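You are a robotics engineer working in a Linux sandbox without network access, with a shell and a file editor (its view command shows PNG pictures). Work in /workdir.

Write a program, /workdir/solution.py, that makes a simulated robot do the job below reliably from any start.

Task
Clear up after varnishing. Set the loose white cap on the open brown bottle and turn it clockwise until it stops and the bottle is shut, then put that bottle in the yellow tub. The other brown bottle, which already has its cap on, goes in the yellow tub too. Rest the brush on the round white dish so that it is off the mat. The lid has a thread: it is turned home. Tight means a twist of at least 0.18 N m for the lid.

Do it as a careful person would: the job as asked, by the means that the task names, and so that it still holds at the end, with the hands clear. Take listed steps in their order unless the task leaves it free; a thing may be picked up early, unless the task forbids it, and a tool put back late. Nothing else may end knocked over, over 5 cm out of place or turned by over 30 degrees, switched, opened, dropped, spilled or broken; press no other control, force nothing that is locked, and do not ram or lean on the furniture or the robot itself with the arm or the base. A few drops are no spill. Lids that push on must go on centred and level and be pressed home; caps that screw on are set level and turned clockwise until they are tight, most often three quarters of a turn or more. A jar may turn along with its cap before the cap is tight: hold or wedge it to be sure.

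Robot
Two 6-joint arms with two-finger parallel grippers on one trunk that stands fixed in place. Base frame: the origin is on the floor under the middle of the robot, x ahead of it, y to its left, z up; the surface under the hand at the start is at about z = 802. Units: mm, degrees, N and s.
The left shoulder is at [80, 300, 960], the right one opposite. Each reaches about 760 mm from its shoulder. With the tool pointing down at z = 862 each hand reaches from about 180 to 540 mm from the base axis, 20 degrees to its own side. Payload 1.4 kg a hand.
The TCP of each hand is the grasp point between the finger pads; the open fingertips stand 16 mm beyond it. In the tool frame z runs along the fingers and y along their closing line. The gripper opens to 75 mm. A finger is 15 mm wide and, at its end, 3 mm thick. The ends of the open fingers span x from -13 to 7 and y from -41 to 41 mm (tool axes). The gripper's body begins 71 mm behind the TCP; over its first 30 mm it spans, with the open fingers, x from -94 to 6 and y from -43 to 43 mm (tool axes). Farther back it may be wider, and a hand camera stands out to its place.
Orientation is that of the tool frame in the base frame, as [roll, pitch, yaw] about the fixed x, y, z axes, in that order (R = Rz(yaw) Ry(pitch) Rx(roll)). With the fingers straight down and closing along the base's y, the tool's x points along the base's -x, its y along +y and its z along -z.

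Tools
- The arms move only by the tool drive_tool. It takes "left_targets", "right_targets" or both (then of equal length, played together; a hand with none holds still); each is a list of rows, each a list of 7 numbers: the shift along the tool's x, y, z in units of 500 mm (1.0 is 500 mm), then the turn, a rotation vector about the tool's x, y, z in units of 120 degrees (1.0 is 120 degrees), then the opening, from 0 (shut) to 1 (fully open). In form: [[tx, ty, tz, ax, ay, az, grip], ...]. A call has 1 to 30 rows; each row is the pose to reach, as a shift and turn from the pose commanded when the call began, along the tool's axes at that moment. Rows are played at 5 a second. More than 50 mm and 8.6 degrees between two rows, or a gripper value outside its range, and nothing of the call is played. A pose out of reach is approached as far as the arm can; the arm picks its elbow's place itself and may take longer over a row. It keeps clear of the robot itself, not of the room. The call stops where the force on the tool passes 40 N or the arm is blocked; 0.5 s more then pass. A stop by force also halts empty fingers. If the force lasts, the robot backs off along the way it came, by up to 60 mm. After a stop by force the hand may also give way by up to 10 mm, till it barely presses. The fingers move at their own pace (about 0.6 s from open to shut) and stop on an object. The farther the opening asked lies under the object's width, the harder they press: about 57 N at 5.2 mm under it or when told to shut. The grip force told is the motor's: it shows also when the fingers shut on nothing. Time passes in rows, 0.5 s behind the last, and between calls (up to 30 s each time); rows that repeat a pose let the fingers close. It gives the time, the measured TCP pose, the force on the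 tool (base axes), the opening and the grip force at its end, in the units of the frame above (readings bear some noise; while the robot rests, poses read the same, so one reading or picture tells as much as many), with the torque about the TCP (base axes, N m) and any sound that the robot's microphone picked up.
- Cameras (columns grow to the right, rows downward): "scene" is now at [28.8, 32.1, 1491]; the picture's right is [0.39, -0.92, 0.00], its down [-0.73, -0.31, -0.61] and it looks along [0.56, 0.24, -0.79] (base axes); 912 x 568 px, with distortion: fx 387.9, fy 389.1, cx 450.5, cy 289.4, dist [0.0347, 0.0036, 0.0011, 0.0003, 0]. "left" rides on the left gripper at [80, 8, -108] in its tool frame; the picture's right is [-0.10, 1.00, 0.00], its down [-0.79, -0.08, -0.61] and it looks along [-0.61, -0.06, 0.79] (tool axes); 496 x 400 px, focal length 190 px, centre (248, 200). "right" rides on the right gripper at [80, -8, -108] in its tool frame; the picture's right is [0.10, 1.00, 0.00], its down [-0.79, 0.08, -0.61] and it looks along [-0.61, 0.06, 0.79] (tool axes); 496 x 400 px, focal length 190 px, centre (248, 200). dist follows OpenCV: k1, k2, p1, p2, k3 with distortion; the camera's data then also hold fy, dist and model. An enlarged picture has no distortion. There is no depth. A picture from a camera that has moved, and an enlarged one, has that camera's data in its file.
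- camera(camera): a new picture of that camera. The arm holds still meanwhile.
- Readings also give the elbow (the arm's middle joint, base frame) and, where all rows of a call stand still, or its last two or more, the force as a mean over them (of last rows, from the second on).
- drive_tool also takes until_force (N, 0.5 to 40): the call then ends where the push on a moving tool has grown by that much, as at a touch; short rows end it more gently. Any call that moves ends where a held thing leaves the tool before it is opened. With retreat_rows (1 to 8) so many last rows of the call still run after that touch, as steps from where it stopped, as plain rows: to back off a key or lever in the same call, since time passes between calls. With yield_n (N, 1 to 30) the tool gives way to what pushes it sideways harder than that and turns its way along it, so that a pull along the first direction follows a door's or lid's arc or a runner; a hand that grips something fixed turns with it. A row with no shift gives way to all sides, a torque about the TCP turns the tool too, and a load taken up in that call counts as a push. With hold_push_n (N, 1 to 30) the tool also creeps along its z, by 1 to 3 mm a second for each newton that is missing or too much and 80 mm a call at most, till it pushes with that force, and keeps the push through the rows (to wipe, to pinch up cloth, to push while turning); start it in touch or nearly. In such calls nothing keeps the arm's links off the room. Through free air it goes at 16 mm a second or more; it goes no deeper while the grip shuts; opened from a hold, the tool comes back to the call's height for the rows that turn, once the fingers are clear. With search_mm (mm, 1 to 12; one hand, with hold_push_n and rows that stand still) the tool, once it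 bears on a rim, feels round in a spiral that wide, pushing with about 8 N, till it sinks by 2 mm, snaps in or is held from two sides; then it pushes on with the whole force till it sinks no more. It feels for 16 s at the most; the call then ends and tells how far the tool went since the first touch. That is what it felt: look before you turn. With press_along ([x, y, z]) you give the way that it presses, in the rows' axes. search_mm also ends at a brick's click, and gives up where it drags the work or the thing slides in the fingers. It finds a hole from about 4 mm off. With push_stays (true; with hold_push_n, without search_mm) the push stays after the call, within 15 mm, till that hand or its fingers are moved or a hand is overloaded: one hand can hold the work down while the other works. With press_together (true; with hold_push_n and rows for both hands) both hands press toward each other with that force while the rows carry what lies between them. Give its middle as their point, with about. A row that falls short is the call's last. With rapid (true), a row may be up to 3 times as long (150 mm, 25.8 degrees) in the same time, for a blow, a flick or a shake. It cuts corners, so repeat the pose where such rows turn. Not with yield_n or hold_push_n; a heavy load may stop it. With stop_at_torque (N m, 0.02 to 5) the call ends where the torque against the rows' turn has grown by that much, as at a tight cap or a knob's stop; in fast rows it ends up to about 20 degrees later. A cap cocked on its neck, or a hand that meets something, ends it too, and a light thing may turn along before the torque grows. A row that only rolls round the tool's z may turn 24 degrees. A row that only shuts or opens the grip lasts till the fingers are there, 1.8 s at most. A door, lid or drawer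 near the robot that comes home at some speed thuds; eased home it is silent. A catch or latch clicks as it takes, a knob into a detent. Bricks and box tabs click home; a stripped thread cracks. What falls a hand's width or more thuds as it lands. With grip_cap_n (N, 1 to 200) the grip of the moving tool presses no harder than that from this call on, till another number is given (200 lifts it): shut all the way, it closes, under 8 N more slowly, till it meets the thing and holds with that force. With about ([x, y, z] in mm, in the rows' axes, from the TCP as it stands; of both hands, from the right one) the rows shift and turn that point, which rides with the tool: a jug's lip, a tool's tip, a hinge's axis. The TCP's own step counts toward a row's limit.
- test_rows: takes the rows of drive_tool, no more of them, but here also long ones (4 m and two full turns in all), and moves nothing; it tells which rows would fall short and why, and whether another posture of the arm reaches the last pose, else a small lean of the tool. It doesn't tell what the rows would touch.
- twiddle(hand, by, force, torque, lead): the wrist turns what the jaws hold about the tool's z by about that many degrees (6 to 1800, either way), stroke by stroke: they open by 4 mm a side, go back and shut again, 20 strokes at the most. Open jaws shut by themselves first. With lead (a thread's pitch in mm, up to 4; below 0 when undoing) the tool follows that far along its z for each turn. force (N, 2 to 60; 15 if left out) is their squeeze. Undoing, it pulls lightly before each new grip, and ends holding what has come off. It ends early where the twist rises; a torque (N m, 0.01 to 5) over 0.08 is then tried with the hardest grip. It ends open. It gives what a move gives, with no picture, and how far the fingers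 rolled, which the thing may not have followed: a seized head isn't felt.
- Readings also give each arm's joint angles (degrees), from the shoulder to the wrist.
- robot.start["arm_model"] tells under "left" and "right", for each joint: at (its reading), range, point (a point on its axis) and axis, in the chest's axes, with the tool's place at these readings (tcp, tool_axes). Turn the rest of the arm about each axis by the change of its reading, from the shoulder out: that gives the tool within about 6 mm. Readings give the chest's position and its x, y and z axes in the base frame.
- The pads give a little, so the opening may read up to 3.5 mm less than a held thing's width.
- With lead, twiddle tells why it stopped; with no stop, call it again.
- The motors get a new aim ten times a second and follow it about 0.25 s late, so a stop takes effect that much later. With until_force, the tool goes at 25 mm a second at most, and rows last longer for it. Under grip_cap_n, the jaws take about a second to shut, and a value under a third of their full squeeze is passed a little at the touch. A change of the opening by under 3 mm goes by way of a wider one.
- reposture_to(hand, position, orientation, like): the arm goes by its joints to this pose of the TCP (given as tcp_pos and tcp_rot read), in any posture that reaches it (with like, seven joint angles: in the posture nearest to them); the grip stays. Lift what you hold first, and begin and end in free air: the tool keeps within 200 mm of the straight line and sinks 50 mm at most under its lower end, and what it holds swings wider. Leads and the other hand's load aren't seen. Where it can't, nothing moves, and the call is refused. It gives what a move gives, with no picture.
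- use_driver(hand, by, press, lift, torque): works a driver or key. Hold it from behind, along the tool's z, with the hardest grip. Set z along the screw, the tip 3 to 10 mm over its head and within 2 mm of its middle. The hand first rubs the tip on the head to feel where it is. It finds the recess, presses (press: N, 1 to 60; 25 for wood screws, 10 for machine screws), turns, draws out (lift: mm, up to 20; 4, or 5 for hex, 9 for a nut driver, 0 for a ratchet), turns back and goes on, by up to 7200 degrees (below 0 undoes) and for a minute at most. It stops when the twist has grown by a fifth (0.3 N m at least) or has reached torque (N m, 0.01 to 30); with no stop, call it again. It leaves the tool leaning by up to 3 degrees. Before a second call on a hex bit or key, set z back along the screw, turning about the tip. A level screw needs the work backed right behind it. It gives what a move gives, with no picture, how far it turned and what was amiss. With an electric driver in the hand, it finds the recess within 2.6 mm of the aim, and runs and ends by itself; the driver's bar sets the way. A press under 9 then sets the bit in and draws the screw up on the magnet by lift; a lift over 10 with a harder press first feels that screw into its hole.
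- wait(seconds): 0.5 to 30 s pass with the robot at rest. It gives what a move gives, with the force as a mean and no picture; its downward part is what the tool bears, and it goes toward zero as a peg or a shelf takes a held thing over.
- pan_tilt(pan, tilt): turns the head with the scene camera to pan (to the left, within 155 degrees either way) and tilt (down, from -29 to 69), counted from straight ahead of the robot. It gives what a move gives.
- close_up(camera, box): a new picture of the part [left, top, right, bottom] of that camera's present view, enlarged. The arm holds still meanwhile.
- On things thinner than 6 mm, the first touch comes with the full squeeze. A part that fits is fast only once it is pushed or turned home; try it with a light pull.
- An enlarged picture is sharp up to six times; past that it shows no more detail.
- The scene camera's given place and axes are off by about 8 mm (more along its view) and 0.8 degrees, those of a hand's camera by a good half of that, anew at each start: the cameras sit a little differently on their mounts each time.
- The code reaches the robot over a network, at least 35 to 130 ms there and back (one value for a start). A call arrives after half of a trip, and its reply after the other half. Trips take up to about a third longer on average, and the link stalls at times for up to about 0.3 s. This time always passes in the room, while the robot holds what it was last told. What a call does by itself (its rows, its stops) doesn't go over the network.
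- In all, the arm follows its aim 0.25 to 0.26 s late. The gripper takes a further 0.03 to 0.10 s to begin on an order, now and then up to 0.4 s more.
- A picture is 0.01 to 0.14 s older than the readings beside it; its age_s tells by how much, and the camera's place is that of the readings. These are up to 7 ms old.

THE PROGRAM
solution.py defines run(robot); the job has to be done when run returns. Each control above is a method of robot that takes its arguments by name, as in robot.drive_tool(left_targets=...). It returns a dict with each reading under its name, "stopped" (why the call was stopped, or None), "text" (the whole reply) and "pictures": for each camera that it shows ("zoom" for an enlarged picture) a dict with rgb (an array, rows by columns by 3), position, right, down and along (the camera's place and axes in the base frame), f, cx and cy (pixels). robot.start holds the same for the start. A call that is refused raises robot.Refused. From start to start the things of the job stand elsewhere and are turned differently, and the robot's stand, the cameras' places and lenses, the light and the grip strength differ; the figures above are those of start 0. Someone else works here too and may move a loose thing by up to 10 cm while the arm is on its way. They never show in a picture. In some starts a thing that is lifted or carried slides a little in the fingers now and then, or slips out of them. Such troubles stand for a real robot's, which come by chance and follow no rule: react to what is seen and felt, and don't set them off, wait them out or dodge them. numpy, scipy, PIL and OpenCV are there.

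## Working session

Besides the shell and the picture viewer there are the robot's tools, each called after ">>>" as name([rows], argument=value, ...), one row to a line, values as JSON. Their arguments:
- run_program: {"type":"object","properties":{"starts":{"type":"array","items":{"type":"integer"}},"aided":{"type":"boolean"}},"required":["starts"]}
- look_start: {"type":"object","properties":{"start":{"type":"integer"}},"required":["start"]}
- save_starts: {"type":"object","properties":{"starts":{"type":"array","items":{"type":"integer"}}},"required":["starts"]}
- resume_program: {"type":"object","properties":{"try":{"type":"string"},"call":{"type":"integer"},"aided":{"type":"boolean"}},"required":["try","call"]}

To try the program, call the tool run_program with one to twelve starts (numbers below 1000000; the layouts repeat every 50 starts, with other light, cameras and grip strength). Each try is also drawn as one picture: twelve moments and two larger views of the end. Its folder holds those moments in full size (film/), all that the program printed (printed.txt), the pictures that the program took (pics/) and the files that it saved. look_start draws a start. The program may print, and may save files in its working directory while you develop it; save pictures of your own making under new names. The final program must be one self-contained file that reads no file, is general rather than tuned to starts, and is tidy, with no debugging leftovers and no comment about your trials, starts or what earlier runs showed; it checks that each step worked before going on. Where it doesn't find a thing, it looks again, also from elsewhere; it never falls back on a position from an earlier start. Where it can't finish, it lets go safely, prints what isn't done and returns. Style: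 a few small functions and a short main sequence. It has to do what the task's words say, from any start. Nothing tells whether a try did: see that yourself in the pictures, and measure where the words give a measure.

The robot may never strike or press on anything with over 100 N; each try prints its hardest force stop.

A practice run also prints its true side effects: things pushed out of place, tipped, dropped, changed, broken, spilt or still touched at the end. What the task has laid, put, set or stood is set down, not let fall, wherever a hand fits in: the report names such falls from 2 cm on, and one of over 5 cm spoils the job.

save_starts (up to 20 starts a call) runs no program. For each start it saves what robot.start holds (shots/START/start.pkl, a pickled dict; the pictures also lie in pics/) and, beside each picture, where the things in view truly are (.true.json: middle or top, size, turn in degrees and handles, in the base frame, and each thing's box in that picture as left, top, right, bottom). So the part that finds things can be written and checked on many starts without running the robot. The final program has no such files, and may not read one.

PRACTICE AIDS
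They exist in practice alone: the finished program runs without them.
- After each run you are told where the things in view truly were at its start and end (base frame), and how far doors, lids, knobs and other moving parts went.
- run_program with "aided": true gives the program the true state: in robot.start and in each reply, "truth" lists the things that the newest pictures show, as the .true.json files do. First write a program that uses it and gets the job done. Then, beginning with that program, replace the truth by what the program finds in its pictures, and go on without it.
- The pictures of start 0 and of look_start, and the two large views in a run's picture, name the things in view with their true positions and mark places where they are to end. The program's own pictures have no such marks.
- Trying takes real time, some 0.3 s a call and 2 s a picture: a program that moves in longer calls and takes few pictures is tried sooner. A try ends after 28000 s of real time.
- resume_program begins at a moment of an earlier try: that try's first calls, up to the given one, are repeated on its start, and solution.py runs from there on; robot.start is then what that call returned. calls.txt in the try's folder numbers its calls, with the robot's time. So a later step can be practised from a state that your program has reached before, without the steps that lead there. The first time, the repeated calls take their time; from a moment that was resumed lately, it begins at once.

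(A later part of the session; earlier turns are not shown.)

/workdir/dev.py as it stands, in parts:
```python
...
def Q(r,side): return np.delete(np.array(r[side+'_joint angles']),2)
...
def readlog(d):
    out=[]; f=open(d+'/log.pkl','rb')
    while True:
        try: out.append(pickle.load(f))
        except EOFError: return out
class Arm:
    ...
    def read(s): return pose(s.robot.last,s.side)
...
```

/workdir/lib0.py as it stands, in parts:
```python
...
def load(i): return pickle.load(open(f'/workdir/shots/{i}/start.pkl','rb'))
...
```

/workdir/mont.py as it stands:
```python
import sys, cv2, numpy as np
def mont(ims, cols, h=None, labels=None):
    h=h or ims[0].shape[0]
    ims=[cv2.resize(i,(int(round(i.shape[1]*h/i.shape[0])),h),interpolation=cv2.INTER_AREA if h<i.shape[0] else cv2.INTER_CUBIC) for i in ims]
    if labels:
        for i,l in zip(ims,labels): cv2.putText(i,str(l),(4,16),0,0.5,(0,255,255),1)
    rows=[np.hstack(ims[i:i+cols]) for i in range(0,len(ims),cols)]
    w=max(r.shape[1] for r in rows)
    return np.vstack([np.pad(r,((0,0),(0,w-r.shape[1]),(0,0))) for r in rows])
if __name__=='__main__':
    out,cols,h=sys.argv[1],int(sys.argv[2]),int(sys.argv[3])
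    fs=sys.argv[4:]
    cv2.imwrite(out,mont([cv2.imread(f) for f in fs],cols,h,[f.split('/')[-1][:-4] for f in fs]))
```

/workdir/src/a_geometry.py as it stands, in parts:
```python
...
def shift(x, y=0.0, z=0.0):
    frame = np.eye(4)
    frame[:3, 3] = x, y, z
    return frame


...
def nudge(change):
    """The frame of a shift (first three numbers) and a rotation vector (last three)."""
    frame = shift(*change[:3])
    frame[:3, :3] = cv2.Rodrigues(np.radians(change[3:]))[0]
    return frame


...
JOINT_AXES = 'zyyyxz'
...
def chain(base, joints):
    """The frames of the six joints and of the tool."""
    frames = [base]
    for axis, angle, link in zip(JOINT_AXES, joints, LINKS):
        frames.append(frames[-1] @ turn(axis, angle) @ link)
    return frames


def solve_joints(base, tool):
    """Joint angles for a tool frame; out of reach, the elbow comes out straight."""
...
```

```bash
cd /workdir && cat dev.py && cat lib0.py && cat t9.py && cat solution.py && ls runs && nproc && free -g
```

```text
import numpy as np, cv2, pickle, json, time
from scipy.spatial.transform import Rotation as Rot
def Rx(a): return Rot.from_euler('x',a,degrees=True).as_matrix()
def Ry(a): return Rot.from_euler('y',a,degrees=True).as_matrix()
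def Rz(a): return Rot.from_euler('z',a,degrees=True).as_matrix()
DOWN=np.diag([-1.,1,-1])
SG={'left':-1,'right':1}
UP,FORE,BEND,WR=264.0,252.2,13.75,73.9
OFF=np.array([44.,0,166.4])
def fk(side,q):
    s=SG[side]; q1,q2,q4,q5,q6,q7=q
    A=Rz(s*q1); z=np.array([0,0,1.])
    W=np.array([60,-300*s,960.])+A@(np.array([20,0,0])+UP*Ry(q2)@z+FORE*Ry(q2+q4-BEND)@z+WR*Ry(q2+q4+q5)@z)
    R=A@Ry(q2+q4+q5-180)@Rx(-s*(q6-90))@Rz(-s*q7)@DOWN
    return W+R@OFF,R
def ik(side,p,R):
    s=SG[side]; W=p-R@OFF-[60,-300*s,960.]
    a=np.degrees(np.arctan2(W[1],W[0]))
    b,c,d=Rot.from_matrix(Rz(-a)@R@DOWN).as_euler('YXZ',degrees=True)
    r=np.hypot(W[0],W[1])-20+WR*np.sin(np.radians(b)); h=W[2]+WR*np.cos(np.radians(b))
    D=np.hypot(r,h)
    e=np.arccos(np.clip((D*D-UP**2-FORE**2)/(2*UP*FORE),-1,1))
    q2=np.degrees(np.arctan2(r,h)-np.arctan2(FORE*np.sin(e),UP+FORE*np.cos(e)))
    q4=np.degrees(e)+BEND
    return np.array([s*a,q2,q4,b+180-q2-q4,90-s*c,-s*d]),D
def tool(az,tilt=0): return Rz(az)@Ry(-tilt)@DOWN
def Q(r,side): return np.delete(np.array(r[side+'_joint angles']),2)
def pose(r,side): return np.array(r[side+'_tcp_pos']),Rot.from_euler('xyz',r[side+'_tcp_rot'],degrees=True).as_matrix()
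def names(tr):
    T={}
    for th in tr:
        n=th['name']
        if n=='varnish bottle': n='open' if th['size'][2]>70 else 'shut'
        if n=='lid': n='cap' if 'cap' not in T and th['centre'][2]<830 else 'lid2'
        T[{'yellow parts tub':'tub','glue brush':'brush','glue dish':'dish'}.get(n,n)]=th
    return T
def proj(p,X):
    X=np.atleast_2d(X)-p['position']
    x=X@p['right']/(X@p['along']); y=X@p['down']/(X@p['along'])
    if 'dist' in p:
        k1,k2,p1,p2,k3=p['dist']; r2=x*x+y*y; g=1+k1*r2+k2*r2**2+k3*r2**3
        x,y=x*g+2*p1*x*y+p2*(r2+2*x*x), y*g+p1*(r2+2*y*y)+2*p2*x*y
    return np.c_[p['cx']+p['f']*x,p['cy']+p.get('fy',p['f'])*y]
def loadpic(path):
    p=json.load(open(path+'.json'))
    for k in ('position','right','down','along'): p[k]=np.array(p[k])
    p['rgb']=cv2.cvtColor(cv2.imread(path+'.png'),cv2.COLOR_BGR2RGB)
    return p
class Log:
    def __init__(s,robot):
        s.r=robot; s.start=robot.start; s.Refused=robot.Refused; s.n=0; s.f=open('log.pkl','wb'); s.last=robot.start; s.tag=None
        s.put('start',{},robot.start)
    def put(s,name,kw,r):
        r=dict(r); r['pictures']={k:{a:b for a,b in v.items() if a!='rgb'} for k,v in r.get('pictures',{}).items()}
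        pickle.dump((s.n,name,kw,r,s.tag),s.f); s.f.flush()
    def __getattr__(s,name):
        def f(**kw):
            s.n+=1; r=getattr(s.r,name)(**kw); s.put(name,kw,r)
            if 'left_tcp_pos' in r: s.last=r
            return r
        return f
def readlog(d):
    out=[]; f=open(d+'/log.pkl','rb')
    while True:
        try: out.append(pickle.load(f))
        except EOFError: return out
class Arm:
    def __init__(s,robot,side):
        s.robot,s.side=robot,side; s.cmd=pose(robot.start,side); s.grip=1.0
    def read(s): return pose(s.robot.last,s.side)
    def to(s,p,R=None,grip=None,step=40,hold=0,**kw):
        p0,R0=s.cmd; R=R0 if R is None else R; p=np.array(p,float)
        if grip is not None: s.grip=grip
        w=Rot.from_matrix(R0.T@R).as_rotvec(degrees=True); d=R0.T@(p-p0)
        n=int(max(1,np.ceil(np.linalg.norm(d)/step),np.ceil(np.linalg.norm(w)/8)))
        rows=[[*(d*k/n/500),*(w*k/n/120),s.grip] for k in range(1,n+1)]
        rows=[[float(x) for x in r] for r in rows+[rows[-1]]*hold]
        r=s.robot.drive_tool(**{s.side+'_targets':rows},**kw)
        s.cmd=(p,R); return r
LIM=np.array([[-148,173],[-88,118],[2,175],[-88,88],[2,178],[-118,118]])
def okq(side,p,R,m=4,Dmax=505):
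    q,D=ik(side,np.array(p,float),R)
    return D<Dmax and np.all(q>LIM[:,0]+m) and np.all(q<LIM[:,1]-m)
def nomcam(side,p,R):
    s=-SG[side]
    al=np.array([-0.61,-0.06*s,0.79]); ri=np.array([-0.10*s,1,0]); al/=np.linalg.norm(al); ri-=al*(al@ri); ri/=np.linalg.norm(ri)
    return dict(position=p+R@[80,8*s,-108],right=R@ri,down=R@np.cross(al,ri),along=R@al,f=189.6,cx=248,cy=200)
def jto(a,q1,grip=None,**kw):
    p0,R0=a.cmd; q0,_=ik(a.side,p0,R0)
    if grip is not None: a.grip=grip
    n=1
    while True:
        P=[fk(a.side,q0+(q1-q0)*k/n) for k in range(n+1)]
        if all(np.linalg.norm(A[0]-B[0])<42 and Rot.from_matrix(A[1].T@B[1]).magnitude()<np.radians(8) for A,B in zip(P,P[1:])): break
        n+=1
    P=P[1:]
    while P:
        p0,R0=a.cmd
        rows=[[*map(float,R0.T@(p-p0)/500),*map(float,Rot.from_matrix(R0.T@R).as_rotvec(degrees=True)/120),a.grip] for p,R in P[:20]]
        r=a.robot.drive_tool(**{a.side+'_targets':rows},**kw); a.cmd=P[:20][-1]; P=P[20:]
    return r
def picmap(d):
    import glob
    fs=[f[:-4] for f in sorted(glob.glob(d+'/pics/*.png'),key=lambda f:int(f.split('/')[-1].split('_')[0])) if not f.split('/')[-1].startswith('000_')]
    ns=[n for n,name,kw,r,tag in readlog(d) if r['pictures'] and n>0]
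    return dict(zip(ns,fs))
import numpy as np, cv2, pickle, json
from scipy.spatial.transform import Rotation as Rot
from scipy.optimize import least_squares
def load(i): return pickle.load(open(f'/workdir/shots/{i}/start.pkl','rb'))
def truth(i,c):
    T={}
    for th in json.load(open(f'/workdir/shots/{i}/pics/000_{c}.true.json'))['things']:
        n=th['name']
        if n=='varnish bottle': n='open' if th['size'][2]>70 else 'shut'
        if n=='lid': n='cap' if th['centre'][2]<830 else 'lid2'
        n={'yellow parts tub':'tub','glue brush':'brush','glue dish':'dish'}.get(n,n)
        T[n]=th
    return T
def loadpic(path):
    p=json.load(open(path+'.json'))
    for k in ('position','right','down','along'): p[k]=np.array(p[k])
    p['rgb']=cv2.cvtColor(cv2.imread(path+'.png'),cv2.COLOR_BGR2RGB)
    return p
def proj(p,X):
    X=np.atleast_2d(X)-p['position']
    x=X@p['right']/(X@p['along']); y=X@p['down']/(X@p['along'])
    if 'dist' in p:
        k1,k2,p1,p2,k3=p['dist']; r2=x*x+y*y; g=1+k1*r2+k2*r2**2+k3*r2**3
        x,y=x*g+2*p1*x*y+p2*(r2+2*x*x), y*g+p1*(r2+2*y*y)+2*p2*x*y
    return np.c_[p['cx']+p['f']*x,p['cy']+p.get('fy',p['f'])*y]
def fk(m,q):
    R=np.eye(3); t=np.zeros(3)
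    for a,p,d in zip(m['axis'],m['point'],np.radians(np.array(q)-m['at'])):
        if not any(a): continue
        r=Rot.from_rotvec(np.array(a)/np.linalg.norm(a)*d).as_matrix(); p=np.array(p)
        t=t+R@(p-r@p); R=R@r
    return R@np.array(m['tcp'])+t+[0,0,960], R@np.array(m['tool_axes']).T
exec(open('src/a_geometry.py').read()+open('src/b_vision.py').read())
import pickle, time, lib0
class Eye:
    def true_frame(s,g): return g
NM={'open':'open bottle','shut':'other bottle','cap':'cap','tub':'tub','dish':'dish','brush':'brush'}
t=time.time()
for i in range(40):
    s=lib0.load(i); T=lib0.truth(i,'scene'); v=View(s['pictures']['scene'],Eye()); out=f'{i:2d}'
    for k,n in NM.items():
        f=search(v,n)
        if k not in T or not f: out+=f' | {k} --- {f[0][0] if f else 0:.2f}    '; continue
        d=norm(f[0][1][:2,3]-T[k]['centre'][:2])
        out+=f" | {k} {d:3.0f} {f[0][0]:.2f} {f[1][0] if len(f)>1 else 0:.2f}"
        if n in HEADINGS: out+=f" {wrap((bearing(f[0][1][:,0])-T[k]['yaw'])*(2 if k=='tub' else 1)):.0f}"
    print(out)
print(time.time()-t)
import sys; sys.path.insert(0,'/workdir')
from dev import *
def run(robot):
    robot=Log(robot)
    for side in ('right','left'):
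        s=SG[side]
        a=Arm(robot,side)
        a.to(a.cmd[0]+[0,0,70])
        for tilt,az in ((85,15),):
            jto(a,ik(side,np.array([480,-230*s,1150.]),tool(az*s,tilt))[0])
            robot.tag='wall'; robot.camera(camera=side); robot.close_up(camera=side,box=[168,135,328,264]); robot.tag=None
    robot.pan_tilt(pan=0,tilt=52); robot.camera(camera='scene')
003_start0
004_start2
005_start19
005_start2
005_start7
006_start14
006_start19
006_start2
006_start20
006_start34
006_start7
2
               total        used        free      shared  buff/cache   available
Mem:               3           0           3           0           0           3
Swap:              0           0           0
```

View /workdir/start0/pics/000_scene.png

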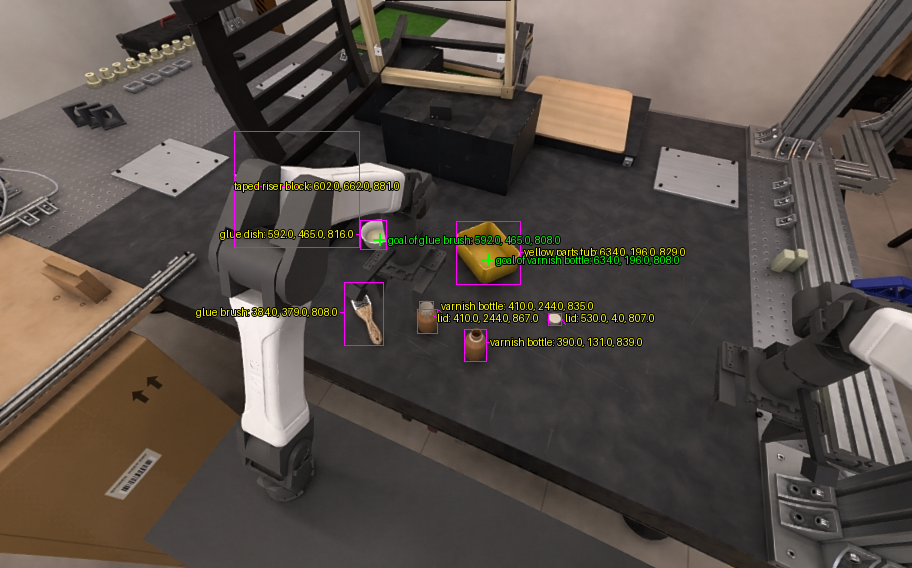

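```bash
cd /workdir && ls runs/006_start2 runs/006_start2/pics && cat runs/006_start2/calls.txt | cut -c1-300 && python3 -c "
from dev import *
L=readlog('runs/006_start2')
n,name,kw,r,tag=L[2]
for k,v in r.items(): print(k, repr(v)[:900])
print(L[0][3].keys())
"
```

```text
runs/006_start2:
calls.txt
film
film.png
log.pkl
pics
printed.txt
solution.py

runs/006_start2/pics:
000_left.json
000_left.png
000_right.json
000_right.png
000_scene.json
000_scene.png
003_right.json
003_right.png
004_zoom.json
004_zoom.png
008_left.json
008_left.png
009_zoom.json
009_zoom.png
011_scene.json
011_scene.png
1 1.0 s drive_tool
2 3.9 s drive_tool
3 4.1 s camera
4 4.2 s close_up
5 5.3 s drive_tool
6 8.2 s drive_tool
7 8.3 s camera
8 8.4 s close_up
9 9.8 s pan_tilt
10 9.9 s camera
stopped None
text "clock: 3.9\nleft_tcp_pos: [399.1, 299.4, 885.9]\nleft_tcp_rot: [-179.8, 0.5, 179.6]\nleft_wrist_force: [-0.4, 0.1, -0.6]\nleft_wrist_torque: [0.05, 0.02, 0.01]\nleft_finger_gap: 75.1\nleft_gripper_force: 0.1\nleft_joint angles: [0.0, 26.6, 0.0, 93.1, 59.7, 89.8, -0.3]\nleft_elbow: [198.8, 299.5, 1195.7]\nright_tcp_pos: [482.0, -232.2, 1149.5]\nright_tcp_rot: [177.7, 84.4, -167.9]\nright_wrist_force: [2.0, -0.1, 0.9]\nright_wrist_torque: [0.0, 0.01, -0.06]\nright_finger_gap: 75.1\nright_gripper_force: 0.0\nright_joint angles: [5.9, -17.3, 0.0, 120.0, -6.9, 81.6, -0.6]\nright_elbow: [3.4, -304.6, 1212.8]\nright joints allow a turn about the tool's z of: [110.0, -110.0]\nchest position: [-0.0, 0.0, 960.2]\nchest axes: [[1.0, 0.0, 0.0], [0.0, 1.0, 0.0], [0.0, 0.0, 1.0]]\nhead pan, tilt: [14.4, 49.4]"
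clock 3.9
left_tcp_pos [399.1, 299.4, 885.9]
left_tcp_rot [-179.8, 0.5, 179.6]
left_wrist_force [-0.4, 0.1, -0.6]
left_wrist_torque [0.05, 0.02, 0.01]
left_finger_gap 75.1
left_gripper_force 0.1
left_joint angles [0.0, 26.6, 0.0, 93.1, 59.7, 89.8, -0.3]
left_elbow [198.8, 299.5, 1195.7]
right_tcp_pos [482.0, -232.2, 1149.5]
right_tcp_rot [177.7, 84.4, -167.9]
right_wrist_force [2.0, -0.1, 0.9]
right_wrist_torque [0.0, 0.01, -0.06]
right_finger_gap 75.1
right_gripper_force 0.0
right_joint angles [5.9, -17.3, 0.0, 120.0, -6.9, 81.6, -0.6]
right_elbow [3.4, -304.6, 1212.8]
right joints allow a turn about the tool's z of [110.0, -110.0]
chest position [-0.0, 0.0, 960.2]
chest axes [[1.0, 0.0, 0.0], [0.0, 1.0, 0.0], [0.0, 0.0, 1.0]]
head pan, tilt [14.4, 49.4]
pictures {}
dict_keys(['stopped', 'text', 'clock', 'left_tcp_pos', 'left_tcp_rot', 'left_wrist_force', 'left_wrist_torque', 'left_finger_gap', 'left_gripper_force', 'left_joint angles', 'left_elbow', 'right_tcp_pos', 'right_tcp_rot', 'right_wrist_force', 'right_wrist_torque', 'right_finger_gap', 'right_gripper_force', 'right_joint angles', 'right_elbow', 'chest position', 'chest axes', 'head pan, tilt', 'pictures', 'arm_model'])
```

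```bash
cd /workdir && cat shots/35/pics/000_scene.true.json | python3 -c "
import json,sys
d=json.load(sys.stdin)
print(d.keys())
for t in d['things']: print(t)
"; cat t6.py | head -80; cat runs/004_start2/solution.py; cat runs/004_start2/printed.txt | head -40
```

```text
dict_keys(['time_s', 'things'])
{'name': 'varnish bottle', 'centre': [420.0, -146.0, 839.0], 'size': [40.0, 40.0, 76.0], 'yaw': 143.0, 'tilt': 0, 'foot_top_z': [801.0, 877.0], 'box': [496, 188, 522, 226]}
{'name': 'yellow parts tub', 'centre': [553.0, 14.0, 829.0], 'size': [130.0, 100.0, 55.0], 'yaw': -96.0, 'tilt': 0, 'foot_top_z': [801.0, 856.0], 'box': [378, 121, 451, 184]}
{'name': 'varnish bottle', 'centre': [283.0, 30.0, 835.0], 'size': [40.0, 40.0, 68.0], 'yaw': -90.0, 'tilt': 0, 'foot_top_z': [801.0, 869.0], 'box': [400, 273, 426, 302]}
{'name': 'glue brush', 'centre': [278.0, 149.0, 808.0], 'size': [165.0, 38.0, 12.0], 'yaw': 5.0, 'tilt': 0, 'foot_top_z': [801.0, 814.0], 'handles': [[230.0, 145.0, 807.0]], 'box': [329, 253, 355, 349]}
{'name': 'glue dish', 'centre': [521.0, 255.0, 816.0], 'size': [84.0, 82.0, 29.0], 'yaw': 101.0, 'tilt': 0, 'foot_top_z': [801.0, 830.0], 'box': [266, 155, 310, 199]}
{'name': 'lid', 'centre': [403.0, -210.0, 807.0], 'size': [26.0, 26.0, 11.0], 'yaw': -90.0, 'tilt': 0, 'foot_top_z': [801.0, 812.0], 'box': [536, 213, 551, 229]}
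{'name': 'long spacer block', 'centre': [520.0, -486.0, 825.0], 'size': [20.0, 40.0, 50.0], 'yaw': -90.0, 'tilt': 0, 'foot_top_z': [800.0, 850.0], 'box': [669, 135, 697, 170]}
{'name': 'lid', 'centre': [283.0, 30.0, 867.0], 'size': [26.0, 26.0, 11.0], 'yaw': -90.0, 'tilt': 0, 'foot_top_z': [862.0, 873.0], 'box': [402, 268, 420, 285]}
{'name': 'taped riser block', 'centre': [552.0, 612.0, 881.0], 'size': [200.0, 185.0, 160.0], 'yaw': -90.0, 'tilt': 0, 'foot_top_z': [801.0, 961.0], 'box': [58, 103, 161, 220]}
from vis0 import *
np.set_printoptions(precision=2,suppress=True,linewidth=200)
obs=pickle.load(open('v/obs.pkl','rb')); views,cams=pickle.load(open('v/views.pkl','rb'))
def res_cam(x,p,N,n,base,R,prof=None,core=None):
    Rc=Rot.from_rotvec(x[:3],degrees=True).as_matrix()@camR(p)
    return support(n,N@Rc.T,base-(p['position']+x[3:6]),R,prof,core)
def f(x):
    prof=np.array([(0,x[0]),(x[4],x[5]),(55,x[1])]); out=[]
    for r,n,p,N,b,R in obs:
        if n=='tub': out.append(res_cam(cams[r],p,N,n,b+np.r_[x[6+2*r:8+2*r],0],R,prof,x[2:4]))
    return np.concatenate(out+[x[6:]*3])
s=least_squares(f,np.r_[5,12,53,38,5,10,np.zeros(6)],loss='soft_l1',f_scale=0.3); print(s.x,np.abs(s.fun).mean()); x=s.x
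PROF['tub']=np.array([(0,x[0]),(x[4],x[5]),(55,x[1])]); CORE['tub']=s.x[2:4]
def rx(a): c,s=np.cos(np.radians(a)),np.sin(np.radians(a)); return np.array([[1,0,0],[0,c,-s],[0,s,c]])
def ry(a): c,s=np.cos(np.radians(a)),np.sin(np.radians(a)); return np.array([[c,0,s],[0,1,0],[-s,0,c]])
def rz(a): c,s=np.cos(np.radians(a)),np.sin(np.radians(a)); return np.array([[c,-s,0],[s,c,0],[0,0,1]])
import dev; dev.Rx,dev.Ry,dev.Rz=rx,ry,rz
def grav(side,q):
    # rough gravity torque per joint (Nm)
    def U(q):
        p,R=fk(side,q); zz=lambda a:np.cos(np.radians(a))
        e=UP*zz(q[1]); w=e+FORE*zz(q[1]+q[2]-BEND); W=w+WR*zz(q[1]+q[2]+q[3])
        return 9.81e-3*(1.3*e*0.5+0.9*(e+w)/2+0.45*w+0.4*W+0.75*((p+R@[-44,0,-110])[2]-960))
    return np.array([-(U(q+np.eye(6)[j]*.01)-U(q))/np.radians(.01) for j in range(6)])
for v in views:
    v['q']=ik(v['side'],*pose(v['r'],v['side']))[0]; v['g']=grav(v['side'],v['q'])
    pt,R=fk(v['side'],v['q']); v['m']=(R.T@(v['p']['position']-pt),R.T@camR(v['p']))
print(views[0]['m'],views[0]['g'],views[-1]['m'])
def resid(x,V,mode,split=False):
    out=[]
    for v in V:
        dq=x[:6]+(np.r_[0,x[13:17],0]*v['g'] if mode>0 else 0)
        pt,R=fk(v['side'],v['q']+dq)
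        C=pt+R@(v['m'][0]+x[6:9]); Rc=R@Rot.from_rotvec(x[9:12],degrees=True).as_matrix()@v['m'][1]
        if mode>1:
            B=Rot.from_rotvec(x[17:20],degrees=True).as_matrix(); o=np.array([60,-300*SG[v['side']],900]); C=o+B@(C-o)+x[20:23]; Rc=B@Rc
        r=[support(k,N@Rc.T,b-C,Ro)/np.linalg.norm(b-C)*190+x[12] for k,N,b,Ro in v['o']]
        out.append(np.concatenate(r) if r else np.zeros(0))
    return out if split else np.concatenate(out)
sig=np.r_[[2]*6,[3]*3,[.3]*3,1,[1]*4,[.5]*3,[3]*3]
for run in range(3):
  for side in ('right','left'):
    V=[v for v in views if v['run']==run and v['side']==side]
    for mode in (0,1):
        f=lambda x:np.r_[resid(x,V,mode),x/sig]
        s=least_squares(f,np.zeros(23),loss='soft_l1',f_scale=0.5,max_nfev=20); s=least_squares(f,s.x,loss='cauchy',f_scale=0.4,max_nfev=20)
        x=s.x; print(run,side,mode,'med %.3f'%np.median(np.abs(s.fun)),'dq',x[:6],'cam',x[6:9],x[9:12],'b%.2f'%x[12],'g',x[13:17])
import sys; sys.path.insert(0,'/workdir')
from dev import *
def run(robot):
    robot=Log(robot); T=names(robot.start['truth'])
    a=Arm(robot,'right'); np.set_printoptions(precision=2,suppress=True,linewidth=200)
    r=robot.reposture_to(hand='right',position=[400,-300,950],orientation=[180,0,180]); a.cmd=(np.array([400,-300,950.]),DOWN)
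    def show(tag):
        r=robot.last; p,R=pose(r,'right'); q=Q(r,'right'); qc,D=ik('right',*a.cmd)
        print(tag,'dp',p-a.cmd[0],'q',q,'q-qc',q-qc,'D%.0f'%D,'fk',fk('right',q)[0]-p,'F',r['right_wrist_force'],r['right_wrist_torque'],r['stopped'])
    show('rep')
    for d in ([0,0,-20],[0,0,20],[20,0,0],[-20,0,0],[0,20,0],[0,-20,0]):
        a.to(a.cmd[0]+d); show(str(d))
    for ax in range(3):
        for sg in (1,-1):
            for k in range(8):
                a.to(a.cmd[0]+np.eye(3)[ax]*sg*1.5); show(f'ax{ax} {sg}')
    robot.wait(seconds=2); show('wait')
    for sg in (1,-1,-1,1):
        a.to(a.cmd[0],Rz(sg*30)@a.cmd[1]); show(f'roll{sg}')
    a.to([420,-200,950],tool(15,0)); show('x')
    for x in range(440,580,20):
        d=DOWN.T@Rz(-15)@np.array([x-420,0,0])
        print(x, ik('right',np.array([x,-200,950.]),tool(15,0)), robot.test_rows(right_targets=[[*map(float,d/500),0,0,0,1]])['text'])
    a.to([600,-200,960],tool(10,60)); show('tilt')
    for x in range(700,800,10):
        d=tool(10,60).T@np.array([x-600,0,0])
        print(x, ik('right',np.array([x,-200,960.]),tool(10,60)), robot.test_rows(right_targets=[[*map(float,d/500),0,0,0,1]])['text'])
    for x in range(700,790,15):
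        r=a.to([x,-200,960]); show(f'far{x}'); print([l for l in r['text'].split('\n') if not l.startswith(('left_','right_','chest','head'))])
rep dp [-1.9  0.3 -5.8] q [ 0.2 25.7 81.3 74.  90.2 -0.2] q-qc [ 0.2   0.61  0.64 -0.25  0.2  -0.2 ] D431 fk [-0.01  0.15 -0.11] F [-0.2, -0.1, -2.7] [-0.03, 0.01, 0.04] None
[0, 0, -20] dp [ 0.5  0.2 -0.8] q [ 0.1 25.8 84.5 70.  90.2 -0.2] q-qc [ 0.1   0.37 -0.22  0.15  0.2  -0.2 ] D420 fk [-0.3  -0.34 -0.35] F [0.0, 0.1, 0.7] [-0.03, 0.05, 0.02] None
[0, 0, 20] dp [-1.5 -0.2 -5.1] q [ 0.1 25.7 81.1 74.2 90.2 -0.2] q-qc [ 0.1   0.61  0.44 -0.05  0.2  -0.2 ] D431 fk [-0.36  0.06  0.07] F [-2.9, 0.7, -1.6] [-0.02, -0.06, 0.0] None
[20, 0, 0] dp [-1.3  0.   2.9] q [ 0.1 29.2 73.8 76.5 90.2 -0.2] q-qc [ 0.1  -0.75  0.35 -0.1   0.2  -0.2 ] D448 fk [ 0.37 -0.11  0.18] F [-9.2, 0.8, -3.2] [-0.02, -0.05, -0.01] None
[-20, 0, 0] dp [ 0.1 -0.1 -3.4] q [ 0.1 26.  80.2 74.6 90.2 -0.2] q-qc [ 0.1   0.91 -0.46  0.35  0.2  -0.2 ] D431 fk [ 0.25 -0.04  0.24] F [6.9, -0.5, 1.4] [-0.06, 0.04, 0.02] None
[0, 20, 0] dp [-1.  -1.2 -3.6] q [ 2.9 25.9 80.5 74.6 90.1  2.7] q-qc [-0.08  0.69  0.02  0.29  0.1  -0.28] D431 fk [-0.42  0.14 -0.08] F [-1.1, -1.2, -1.6] [-0.02, 0.03, 0.05] None
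[0, -20, 0] dp [-0.6  0.4 -3.4] q [ 0.2 25.9 80.4 74.6 90.2  0.1] q-qc [ 0.2   0.81 -0.26  0.35  0.2   0.1 ] D431 fk [0.1  0.28 0.08] F [3.2, 0.5, 0.2] [-0.04, 0.02, -0.07] None
ax0 1 dp [-2.1  0.1 -3.4] q [ 0.1 25.9 80.4 74.6 90.2  0.1] q-qc [0.1  0.45 0.26 0.19 0.2  0.1 ] D432 fk [ 0.1  -0.01  0.08] F [-1.2, 0.3, -2.1] [-0.02, -0.02, -0.01] None
ax0 1 dp [-1.6 -0.2 -1.7] q [ 0.1 25.9 79.9 74.6 90.2  0.1] q-qc [0.1  0.1  0.27 0.03 0.2  0.1 ] D433 fk [0.28 0.29 0.18] F [-6.7, 0.9, -3.3] [-0.03, -0.03, -0.04] None
ax0 1 dp [-0.3  0.1  1. ] q [ 0.1 25.9 79.2 74.8 90.2  0.1] q-qc [ 0.1  -0.26  0.1   0.06  0.2   0.1 ] D435 fk [-0.33 -0.    0.17] F [-3.7, 0.5, -1.3] [-0.08, -0.08, -0.04] None
ax0 1 dp [-0.6  0.2  1. ] q [ 0.1 26.1 78.9 74.8 90.2  0.1] q-qc [ 0.1  -0.42  0.32 -0.1   0.2   0.1 ] D436 fk [-0.28 -0.1   0.13] F [-5.0, 1.0, -0.9] [-0.03, -0.02, -0.03] None
ax0 1 dp [-0.8 -0.1  1.3] q [ 0.1 26.5 78.3 75.  90.2  0.1] q-qc [ 0.1  -0.38  0.25 -0.07  0.2   0.1 ] D437 fk [ 0.09  0.2  -0.11] F [-5.9, 0.9, -1.7] [-0.03, -0.02, -0.01] None
ax0 1 dp [-1.1  0.1  1.6] q [ 0.1 26.7 77.8 75.2 90.2  0.1] q-qc [ 0.1  -0.54  0.29 -0.05  0.2   0.1 ] D438 fk [0.16 0.   0.42] F [-5.1, -0.1, -1.0] [-0.04, -0.02, -0.04] None
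ax0 1 dp [-1.2  0.2  1.1] q [ 0.1 27.1 77.5 75.2 90.2  0.1] q-qc [ 0.1  -0.5   0.52 -0.22  0.2   0.1 ] D440 fk [-0.02 -0.09 -0.28] F [-4.6, 1.0, -1.7] [-0.04, -0.03, -0.01] None
ax0 1 dp [-1.4  0.2  1.5] q [ 0.1 27.4 76.9 75.4 90.2  0.1] q-qc [ 0.1  -0.57  0.47 -0.2   0.2   0.1 ] D441 fk [ 0.34 -0.09 -0.06] F [-4.8, 0.3, -1.0] [-0.06, -0.02, -0.03] None
ax0 -1 dp [0.3 0.4 1.6] q [ 0.1 27.3 76.9 75.4 90.2  0.1] q-qc [ 0.1  -0.3  -0.08 -0.02  0.2   0.1 ] D440 fk [ 0.15 -0.29  0.41] F [-1.4, -0.2, -0.2] [-0.05, 0.01, -0.06] None
ax0 -1 dp [1.  0.  0.9] q [ 0.1 27.3 77.1 75.4 90.2  0.1] q-qc [ 0.1   0.06 -0.41  0.15  0.2   0.1 ] D438 fk [0.11 0.11 0.38] F [1.7, 0.3, 0.5] [-0.01, -0.01, 0.0] None
ax0 -1 dp [1.4 0.1 0.2] q [ 0.1 27.3 77.4 75.4 90.2  0.1] q-qc [ 0.1   0.42 -0.65  0.33  0.2   0.1 ] D437 fk [-0.07  0.   -0.01] F [3.0, 0.6, 0.9] [-0.05, 0.02, -0.01] None
ax0 -1 dp [ 0.2 -0.1 -2.4] q [ 0.1 27.3 78.1 75.3 90.2  0. ] q-qc [ 0.1   0.78 -0.48  0.4   0.2   0.  ] D436 fk [ 0.05  0.12 -0.01] F [4.3, 0.4, 0.6] [0.01, 0.0, -0.04] None
ax0 -1 dp [ 0.3  0.3 -3.2] q [ 0.1 27.1 78.6 75.1 90.2  0.1] q-qc [ 0.1   0.94 -0.5   0.36  0.2   0.1 ] D435 fk [ 0.17 -0.2  -0.03] F [4.1, 0.8, 0.2] [-0.04, 0.02, -0.01] None
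ax0 -1 dp [ 0.5  0.  -3.1] q [ 0.1 26.6 79.3 74.8 90.2  0.1] q-qc [ 0.1   0.8  -0.33  0.23  0.2   0.1 ] D433 fk [-0.2   0.1  -0.05] F [4.9, -0.5, 1.5] [-0.01, 0.03, -0.05] None
ax0 -1 dp [ 0.3  0.  -2.9] q [ 0.1 26.3 79.8 74.7 90.2  0.1] q-qc [ 0.1   0.85 -0.34  0.29  0.2   0.1 ] D432 fk [-0.19  0.09 -0.43] F [4.1, 0.9, 0.0] [-0.04, 0.06, -0.02] None
ax0 -1 dp [ 0.8  0.  -3.1] q [ 0.1 26.  80.1 74.6 90.2  0.1] q-qc [ 0.1   0.91 -0.56  0.35  0.2   0.1 ] D431 fk [-0.01  0.09  0.3 ] F [3.8, 0.3, 0.5] [-0.01, 0.02, -0.04] None
ax1 1 dp [ 0.6 -0.8 -3. ] q [ 0.2 26.  80.1 74.6 90.2  0.1] q-qc [-0.02  0.91 -0.55  0.35  0.2  -0.12] D431 fk [ 0.19 -0.01  0.2 ] F [5.1, 0.5, 0.6] [-0.04, 0.06, 0.01] None
ax1 1 dp [ 0.4 -1.4 -3. ] q [ 0.3 26.  80.2 74.6 90.1  0.1] q-qc [-0.15  0.91 -0.45  0.35  0.1  -0.35] D431 fk [-0.05 -0.03 -0.16] F [5.1, -0.1, 0.9] [-0.04, 0.0, 0.0] None
ax1 1 dp [ 0.4 -1.5 -3.1] q [ 0.5 26.  80.2 74.6 90.1  0.3] q-qc [-0.17  0.9  -0.45  0.34  0.1  -0.37] D431 fk [-0.06 -0.09 -0.06] F [3.6, -0.1, 0.7] [-0.02, 0.01, 0.02] None
ax1 1 dp [ 0.1 -1.7 -3.2] q [ 0.7 26.  80.2 74.6 90.1  0.5] q-qc [-0.2   0.9  -0.44  0.34  0.1  -0.4 ] D431 fk [ 0.22 -0.05  0.04] F [3.7, -0.5, 0.0] [-0.02, 0.0, 0.02] None
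ax1 1 dp [ 0.2 -2.  -3.4] q [ 0.9 26.  80.2 74.6 90.1  0.6] q-qc [-0.22  0.89 -0.43  0.34  0.1  -0.52] D431 fk [0.11 0.02 0.24] F [4.7, -0.6, 1.7] [-0.03, 0.05, 0.06] None
ax1 1 dp [ 0.2 -2.1 -3.3] q [ 1.1 26.  80.3 74.6 90.1  0.8] q-qc [-0.24  0.88 -0.32  0.34  0.1  -0.54] D431 fk [-0.35 -0.05 -0.22] F [4.1, -0.9, 1.2] [0.0, -0.02, 0.06] None
ax1 1 dp [ 0.2 -2.1 -3.3] q [ 1.4 26.  80.3 74.6 90.1  1.2] q-qc [-0.17  0.87 -0.31  0.33  0.1  -0.37] D431 fk [-0.4   0.54 -0.22] F [5.2, -0.4, 0.7] [-0.01, 0.03, 0.06] None
ax1 1 dp [-0.1 -2.1 -3.2] q [ 1.6 26.  80.3 74.6 90.1  1.3] q-qc [-0.19  0.86 -0.29  0.33  0.1  -0.49] D431 fk [-0.13  0.3  -0.32] F [1.1, -1.8, -0.9] [-0.01, 0.04, 0.03] None
ax1 -1 dp [-0.1 -1.  -3.2] q [ 1.5 26.  80.3 74.6 90.1  1.3] q-qc [-0.07  0.87 -0.31  0.33  0.1  -0.27] D431 fk [-0.11  0.11 -0.32] F [3.7, 0.0, 0.5] [-0.08, 0.02, -0.02] None
ax1 -1 dp [ 0.1 -0.6 -3.3] q [ 1.3 25.9 80.3 74.6 90.1  1.3] q-qc [-0.04  0.78 -0.32  0.34  0.1  -0.04] D431 fk [-0.26  0.02  0.34] F [3.1, -0.3, 0.6] [-0.02, 0.03, -0.09] None
ax1 -1 dp [ 0.1  0.6 -3.3] q [ 1.3 25.9 80.3 74.6 90.1  1.2] q-qc [ 0.18  0.79 -0.33  0.34  0.1   0.08] D431 fk [-0.26  0.24  0.34] F [3.7, 0.3, 0.5] [0.01, 0.04, -0.02] None
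ax1 -1 dp [-0.2  0.7 -3.2] q [ 1.1 25.9 80.3 74.6 90.1  1.1] q-qc [ 0.2   0.8  -0.34  0.34  0.1   0.2 ] D431 fk [0.07 0.38 0.24] F [4.1, 0.6, 0.2] [-0.07, 0.03, -0.05] None
ax1 -1 dp [-0.1  0.6 -3.2] q [ 0.8 25.9 80.3 74.6 90.1  0.8] q-qc [ 0.13  0.8  -0.35  0.34  0.1   0.13] D431 fk [ 0.   -0.03  0.24] F [3.0, 0.6, 0.2] [-0.01, 0.05, -0.06] None
ax1 -1 dp [ 0.   0.8 -3. ] q [ 0.6 25.9 80.3 74.6 90.1  0.6] q-qc [ 0.15  0.81 -0.35  0.35  0.1   0.15] D431 fk [-0.08 -0.07  0.04] F [3.3, -0.2, 1.2] [-0.03, 0.03, -0.06] None
ax1 -1 dp [ 0.   0.7 -3. ] q [ 0.4 25.9 80.3 74.6 90.1  0.4] q-qc [ 0.18  0.81 -0.35  0.35  0.1   0.18] D431 fk [-0.07  0.19  0.04] F [1.8, 0.3, 0.5] [-0.01, 0.03, -0.04] None
ax1 -1 dp [ 0.   0.8 -2.8] q [ 0.2 25.9 80.3 74.5 90.1  0.1] q-qc [ 0.2   0.81 -0.36  0.25  0.1   0.1 ] D431 fk [ 0.35  0.17 -0.24] F [7.3, -0.2, 1.3] [0.0, 0.02, -0.04] None
ax2 1 dp [-0.2  0.9 -4.3] q [ 0.2 25.9 80.3 74.6 90.1  0.2] q-qc [ 0.2   0.82 -0.03  0.01  0.1   0.2 ] D432 fk [ 0.13  0.15 -0.16] F [3.2, 0.3, -0.3] [-0.06, 0.02, -0.02] None
```

```bash
cd /workdir && cat > build.sh <<'E'
#!/bin/bash
# build.sh [dev tail file]
cd /workdir
python3 - "$@" <<'P'
import glob,sys
parts=[open(f).read().rstrip('\n') for f in sorted(glob.glob('src/*.py'))]
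parts+=[open(f).read().rstrip('\n') for f in sys.argv[1:]]
open('solution.py','w').write('\n\n\n'.join(parts)+'\n')
P
python3 -c "import ast;ast.parse(open('/workdir/solution.py').read())" && wc -l solution.py
E
chmod +x build.sh
cat > t10.py <<'E'
exec(open('src/a_geometry.py').read())
import dev
np.set_printoptions(precision=2,suppress=True,linewidth=200)
def rf(p,r):
    f=shift(*p); f[:3,:3]=Rotation.from_euler('xyz',r,degrees=True).as_matrix(); return f
def jac(base,q):
    fr=chain(base,q); tcp=fr[-1][:3,3]; J=[]
    for f,a in zip(fr,JOINT_AXES):
        ax=f[:3,'xyz'.index(a)]; J.append(np.r_[np.cross(ax,tcp-f[:3,3])/1000,ax])
    return np.array(J)
base=shift(60,-300,960)
D=[];T=[]
for run in ('004_start2',):
  cmd=None
  for n,name,kw,r,tag in dev.readlog('runs/'+run):
    if name=='reposture_to': cmd=rf(kw['position'],kw['orientation'])
    elif name=='drive_tool':
        row=np.array(kw['right_targets'][-1]); cmd=cmd@nudge(np.r_[row[:3]*500,row[3:6]*120])
    else: continue
    fr=rf(r['right_tcp_pos'],r['right_tcp_rot']); q=solve_joints(base,fr); qc=solve_joints(base,cmd)
    if n<3: print(q,dev.Q(r,'right'),chain(base,q)[-1]-fr)
    if q[2]<20: continue
    tau=jac(base,q)@np.r_[r['right_wrist_force'],r['right_wrist_torque']]
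    D.append(qc-q);T.append(tau)
D=np.array(D);T=np.array(T)
for j in range(6):
    A=np.c_[D[:,j],np.ones(len(D))]; c=np.linalg.lstsq(A,T[:,j],rcond=None)[0]; print(j,c,'Nm/rad',c[0]*57.3,np.std(A@c-T[:,j]),np.std(T[:,j]),np.percentile(D[:,j],[5,95]))
E
python3 t10.py
```

```text
[ 0.18 25.7  67.53 87.77  0.2  -0.22] [ 0.2 25.7 81.3 74.  90.2 -0.2] [[ 0.  0.  0.  0.]
 [ 0. -0.  0.  0.]
 [-0.  0.  0.  0.]
 [ 0.  0.  0.  0.]]
[ 0.15 25.86 70.58 83.86  0.2  -0.15] [ 0.1 25.8 84.5 70.  90.2 -0.2] [[-0. -0. -0.  0.]
 [ 0.  0.  0.  0.]
 [-0.  0. -0.  0.]
 [ 0.  0.  0.  0.]]
0 [-1.12 -0.01] Nm/rad -64.08717648869381 0.17669563737414068 0.22099882296574816 [-0.18  0.21]
1 [0.54 0.38] Nm/rad 30.991226894009106 0.4962931938605535 0.5857917023882168 [-0.92  0.73]
2 [-2.9   0.07] Nm/rad -166.11256618372025 0.7501830717149426 1.3813069490008254 [-0.57  0.57]
3 [2.97 0.1 ] Nm/rad 169.948790814261 0.6497480046770944 1.0317475710422293 [-0.4   0.28]
4 [0.2  0.02] Nm/rad 11.533267912417225 0.10339914673491223 0.1050196309240506 [-0.2   0.06]
5 [-0.13  0.03] Nm/rad -7.281228975435674 0.04921740265990937 0.056900834254014564 [-0.27  0.45]
```

```bash
cd /workdir && python3 mont.py v/tips.png 4 400 runs/006_start{2,7,19,34}/pics/004_zoom.png runs/006_start{2,7,20,34}/pics/009_zoom.png && python3 mont.py v/tips2.png 3 400 runs/006_start{2,7,19}/pics/003_right.png runs/006_start{2,7,34}/pics/008_left.png; cat runs/006_start2/pics/004_zoom.json
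```

```text
{"position": [372.4, -268.6, 1080.4], "right": [-0.2562, 0.9622, -0.0922], "down": [-0.5335, -0.0612, 0.8436], "along": [0.8061, 0.2653, 0.5291], "f": 587.8, "cx": 248.0, "cy": 201.6, "age_s": 0.083}
```

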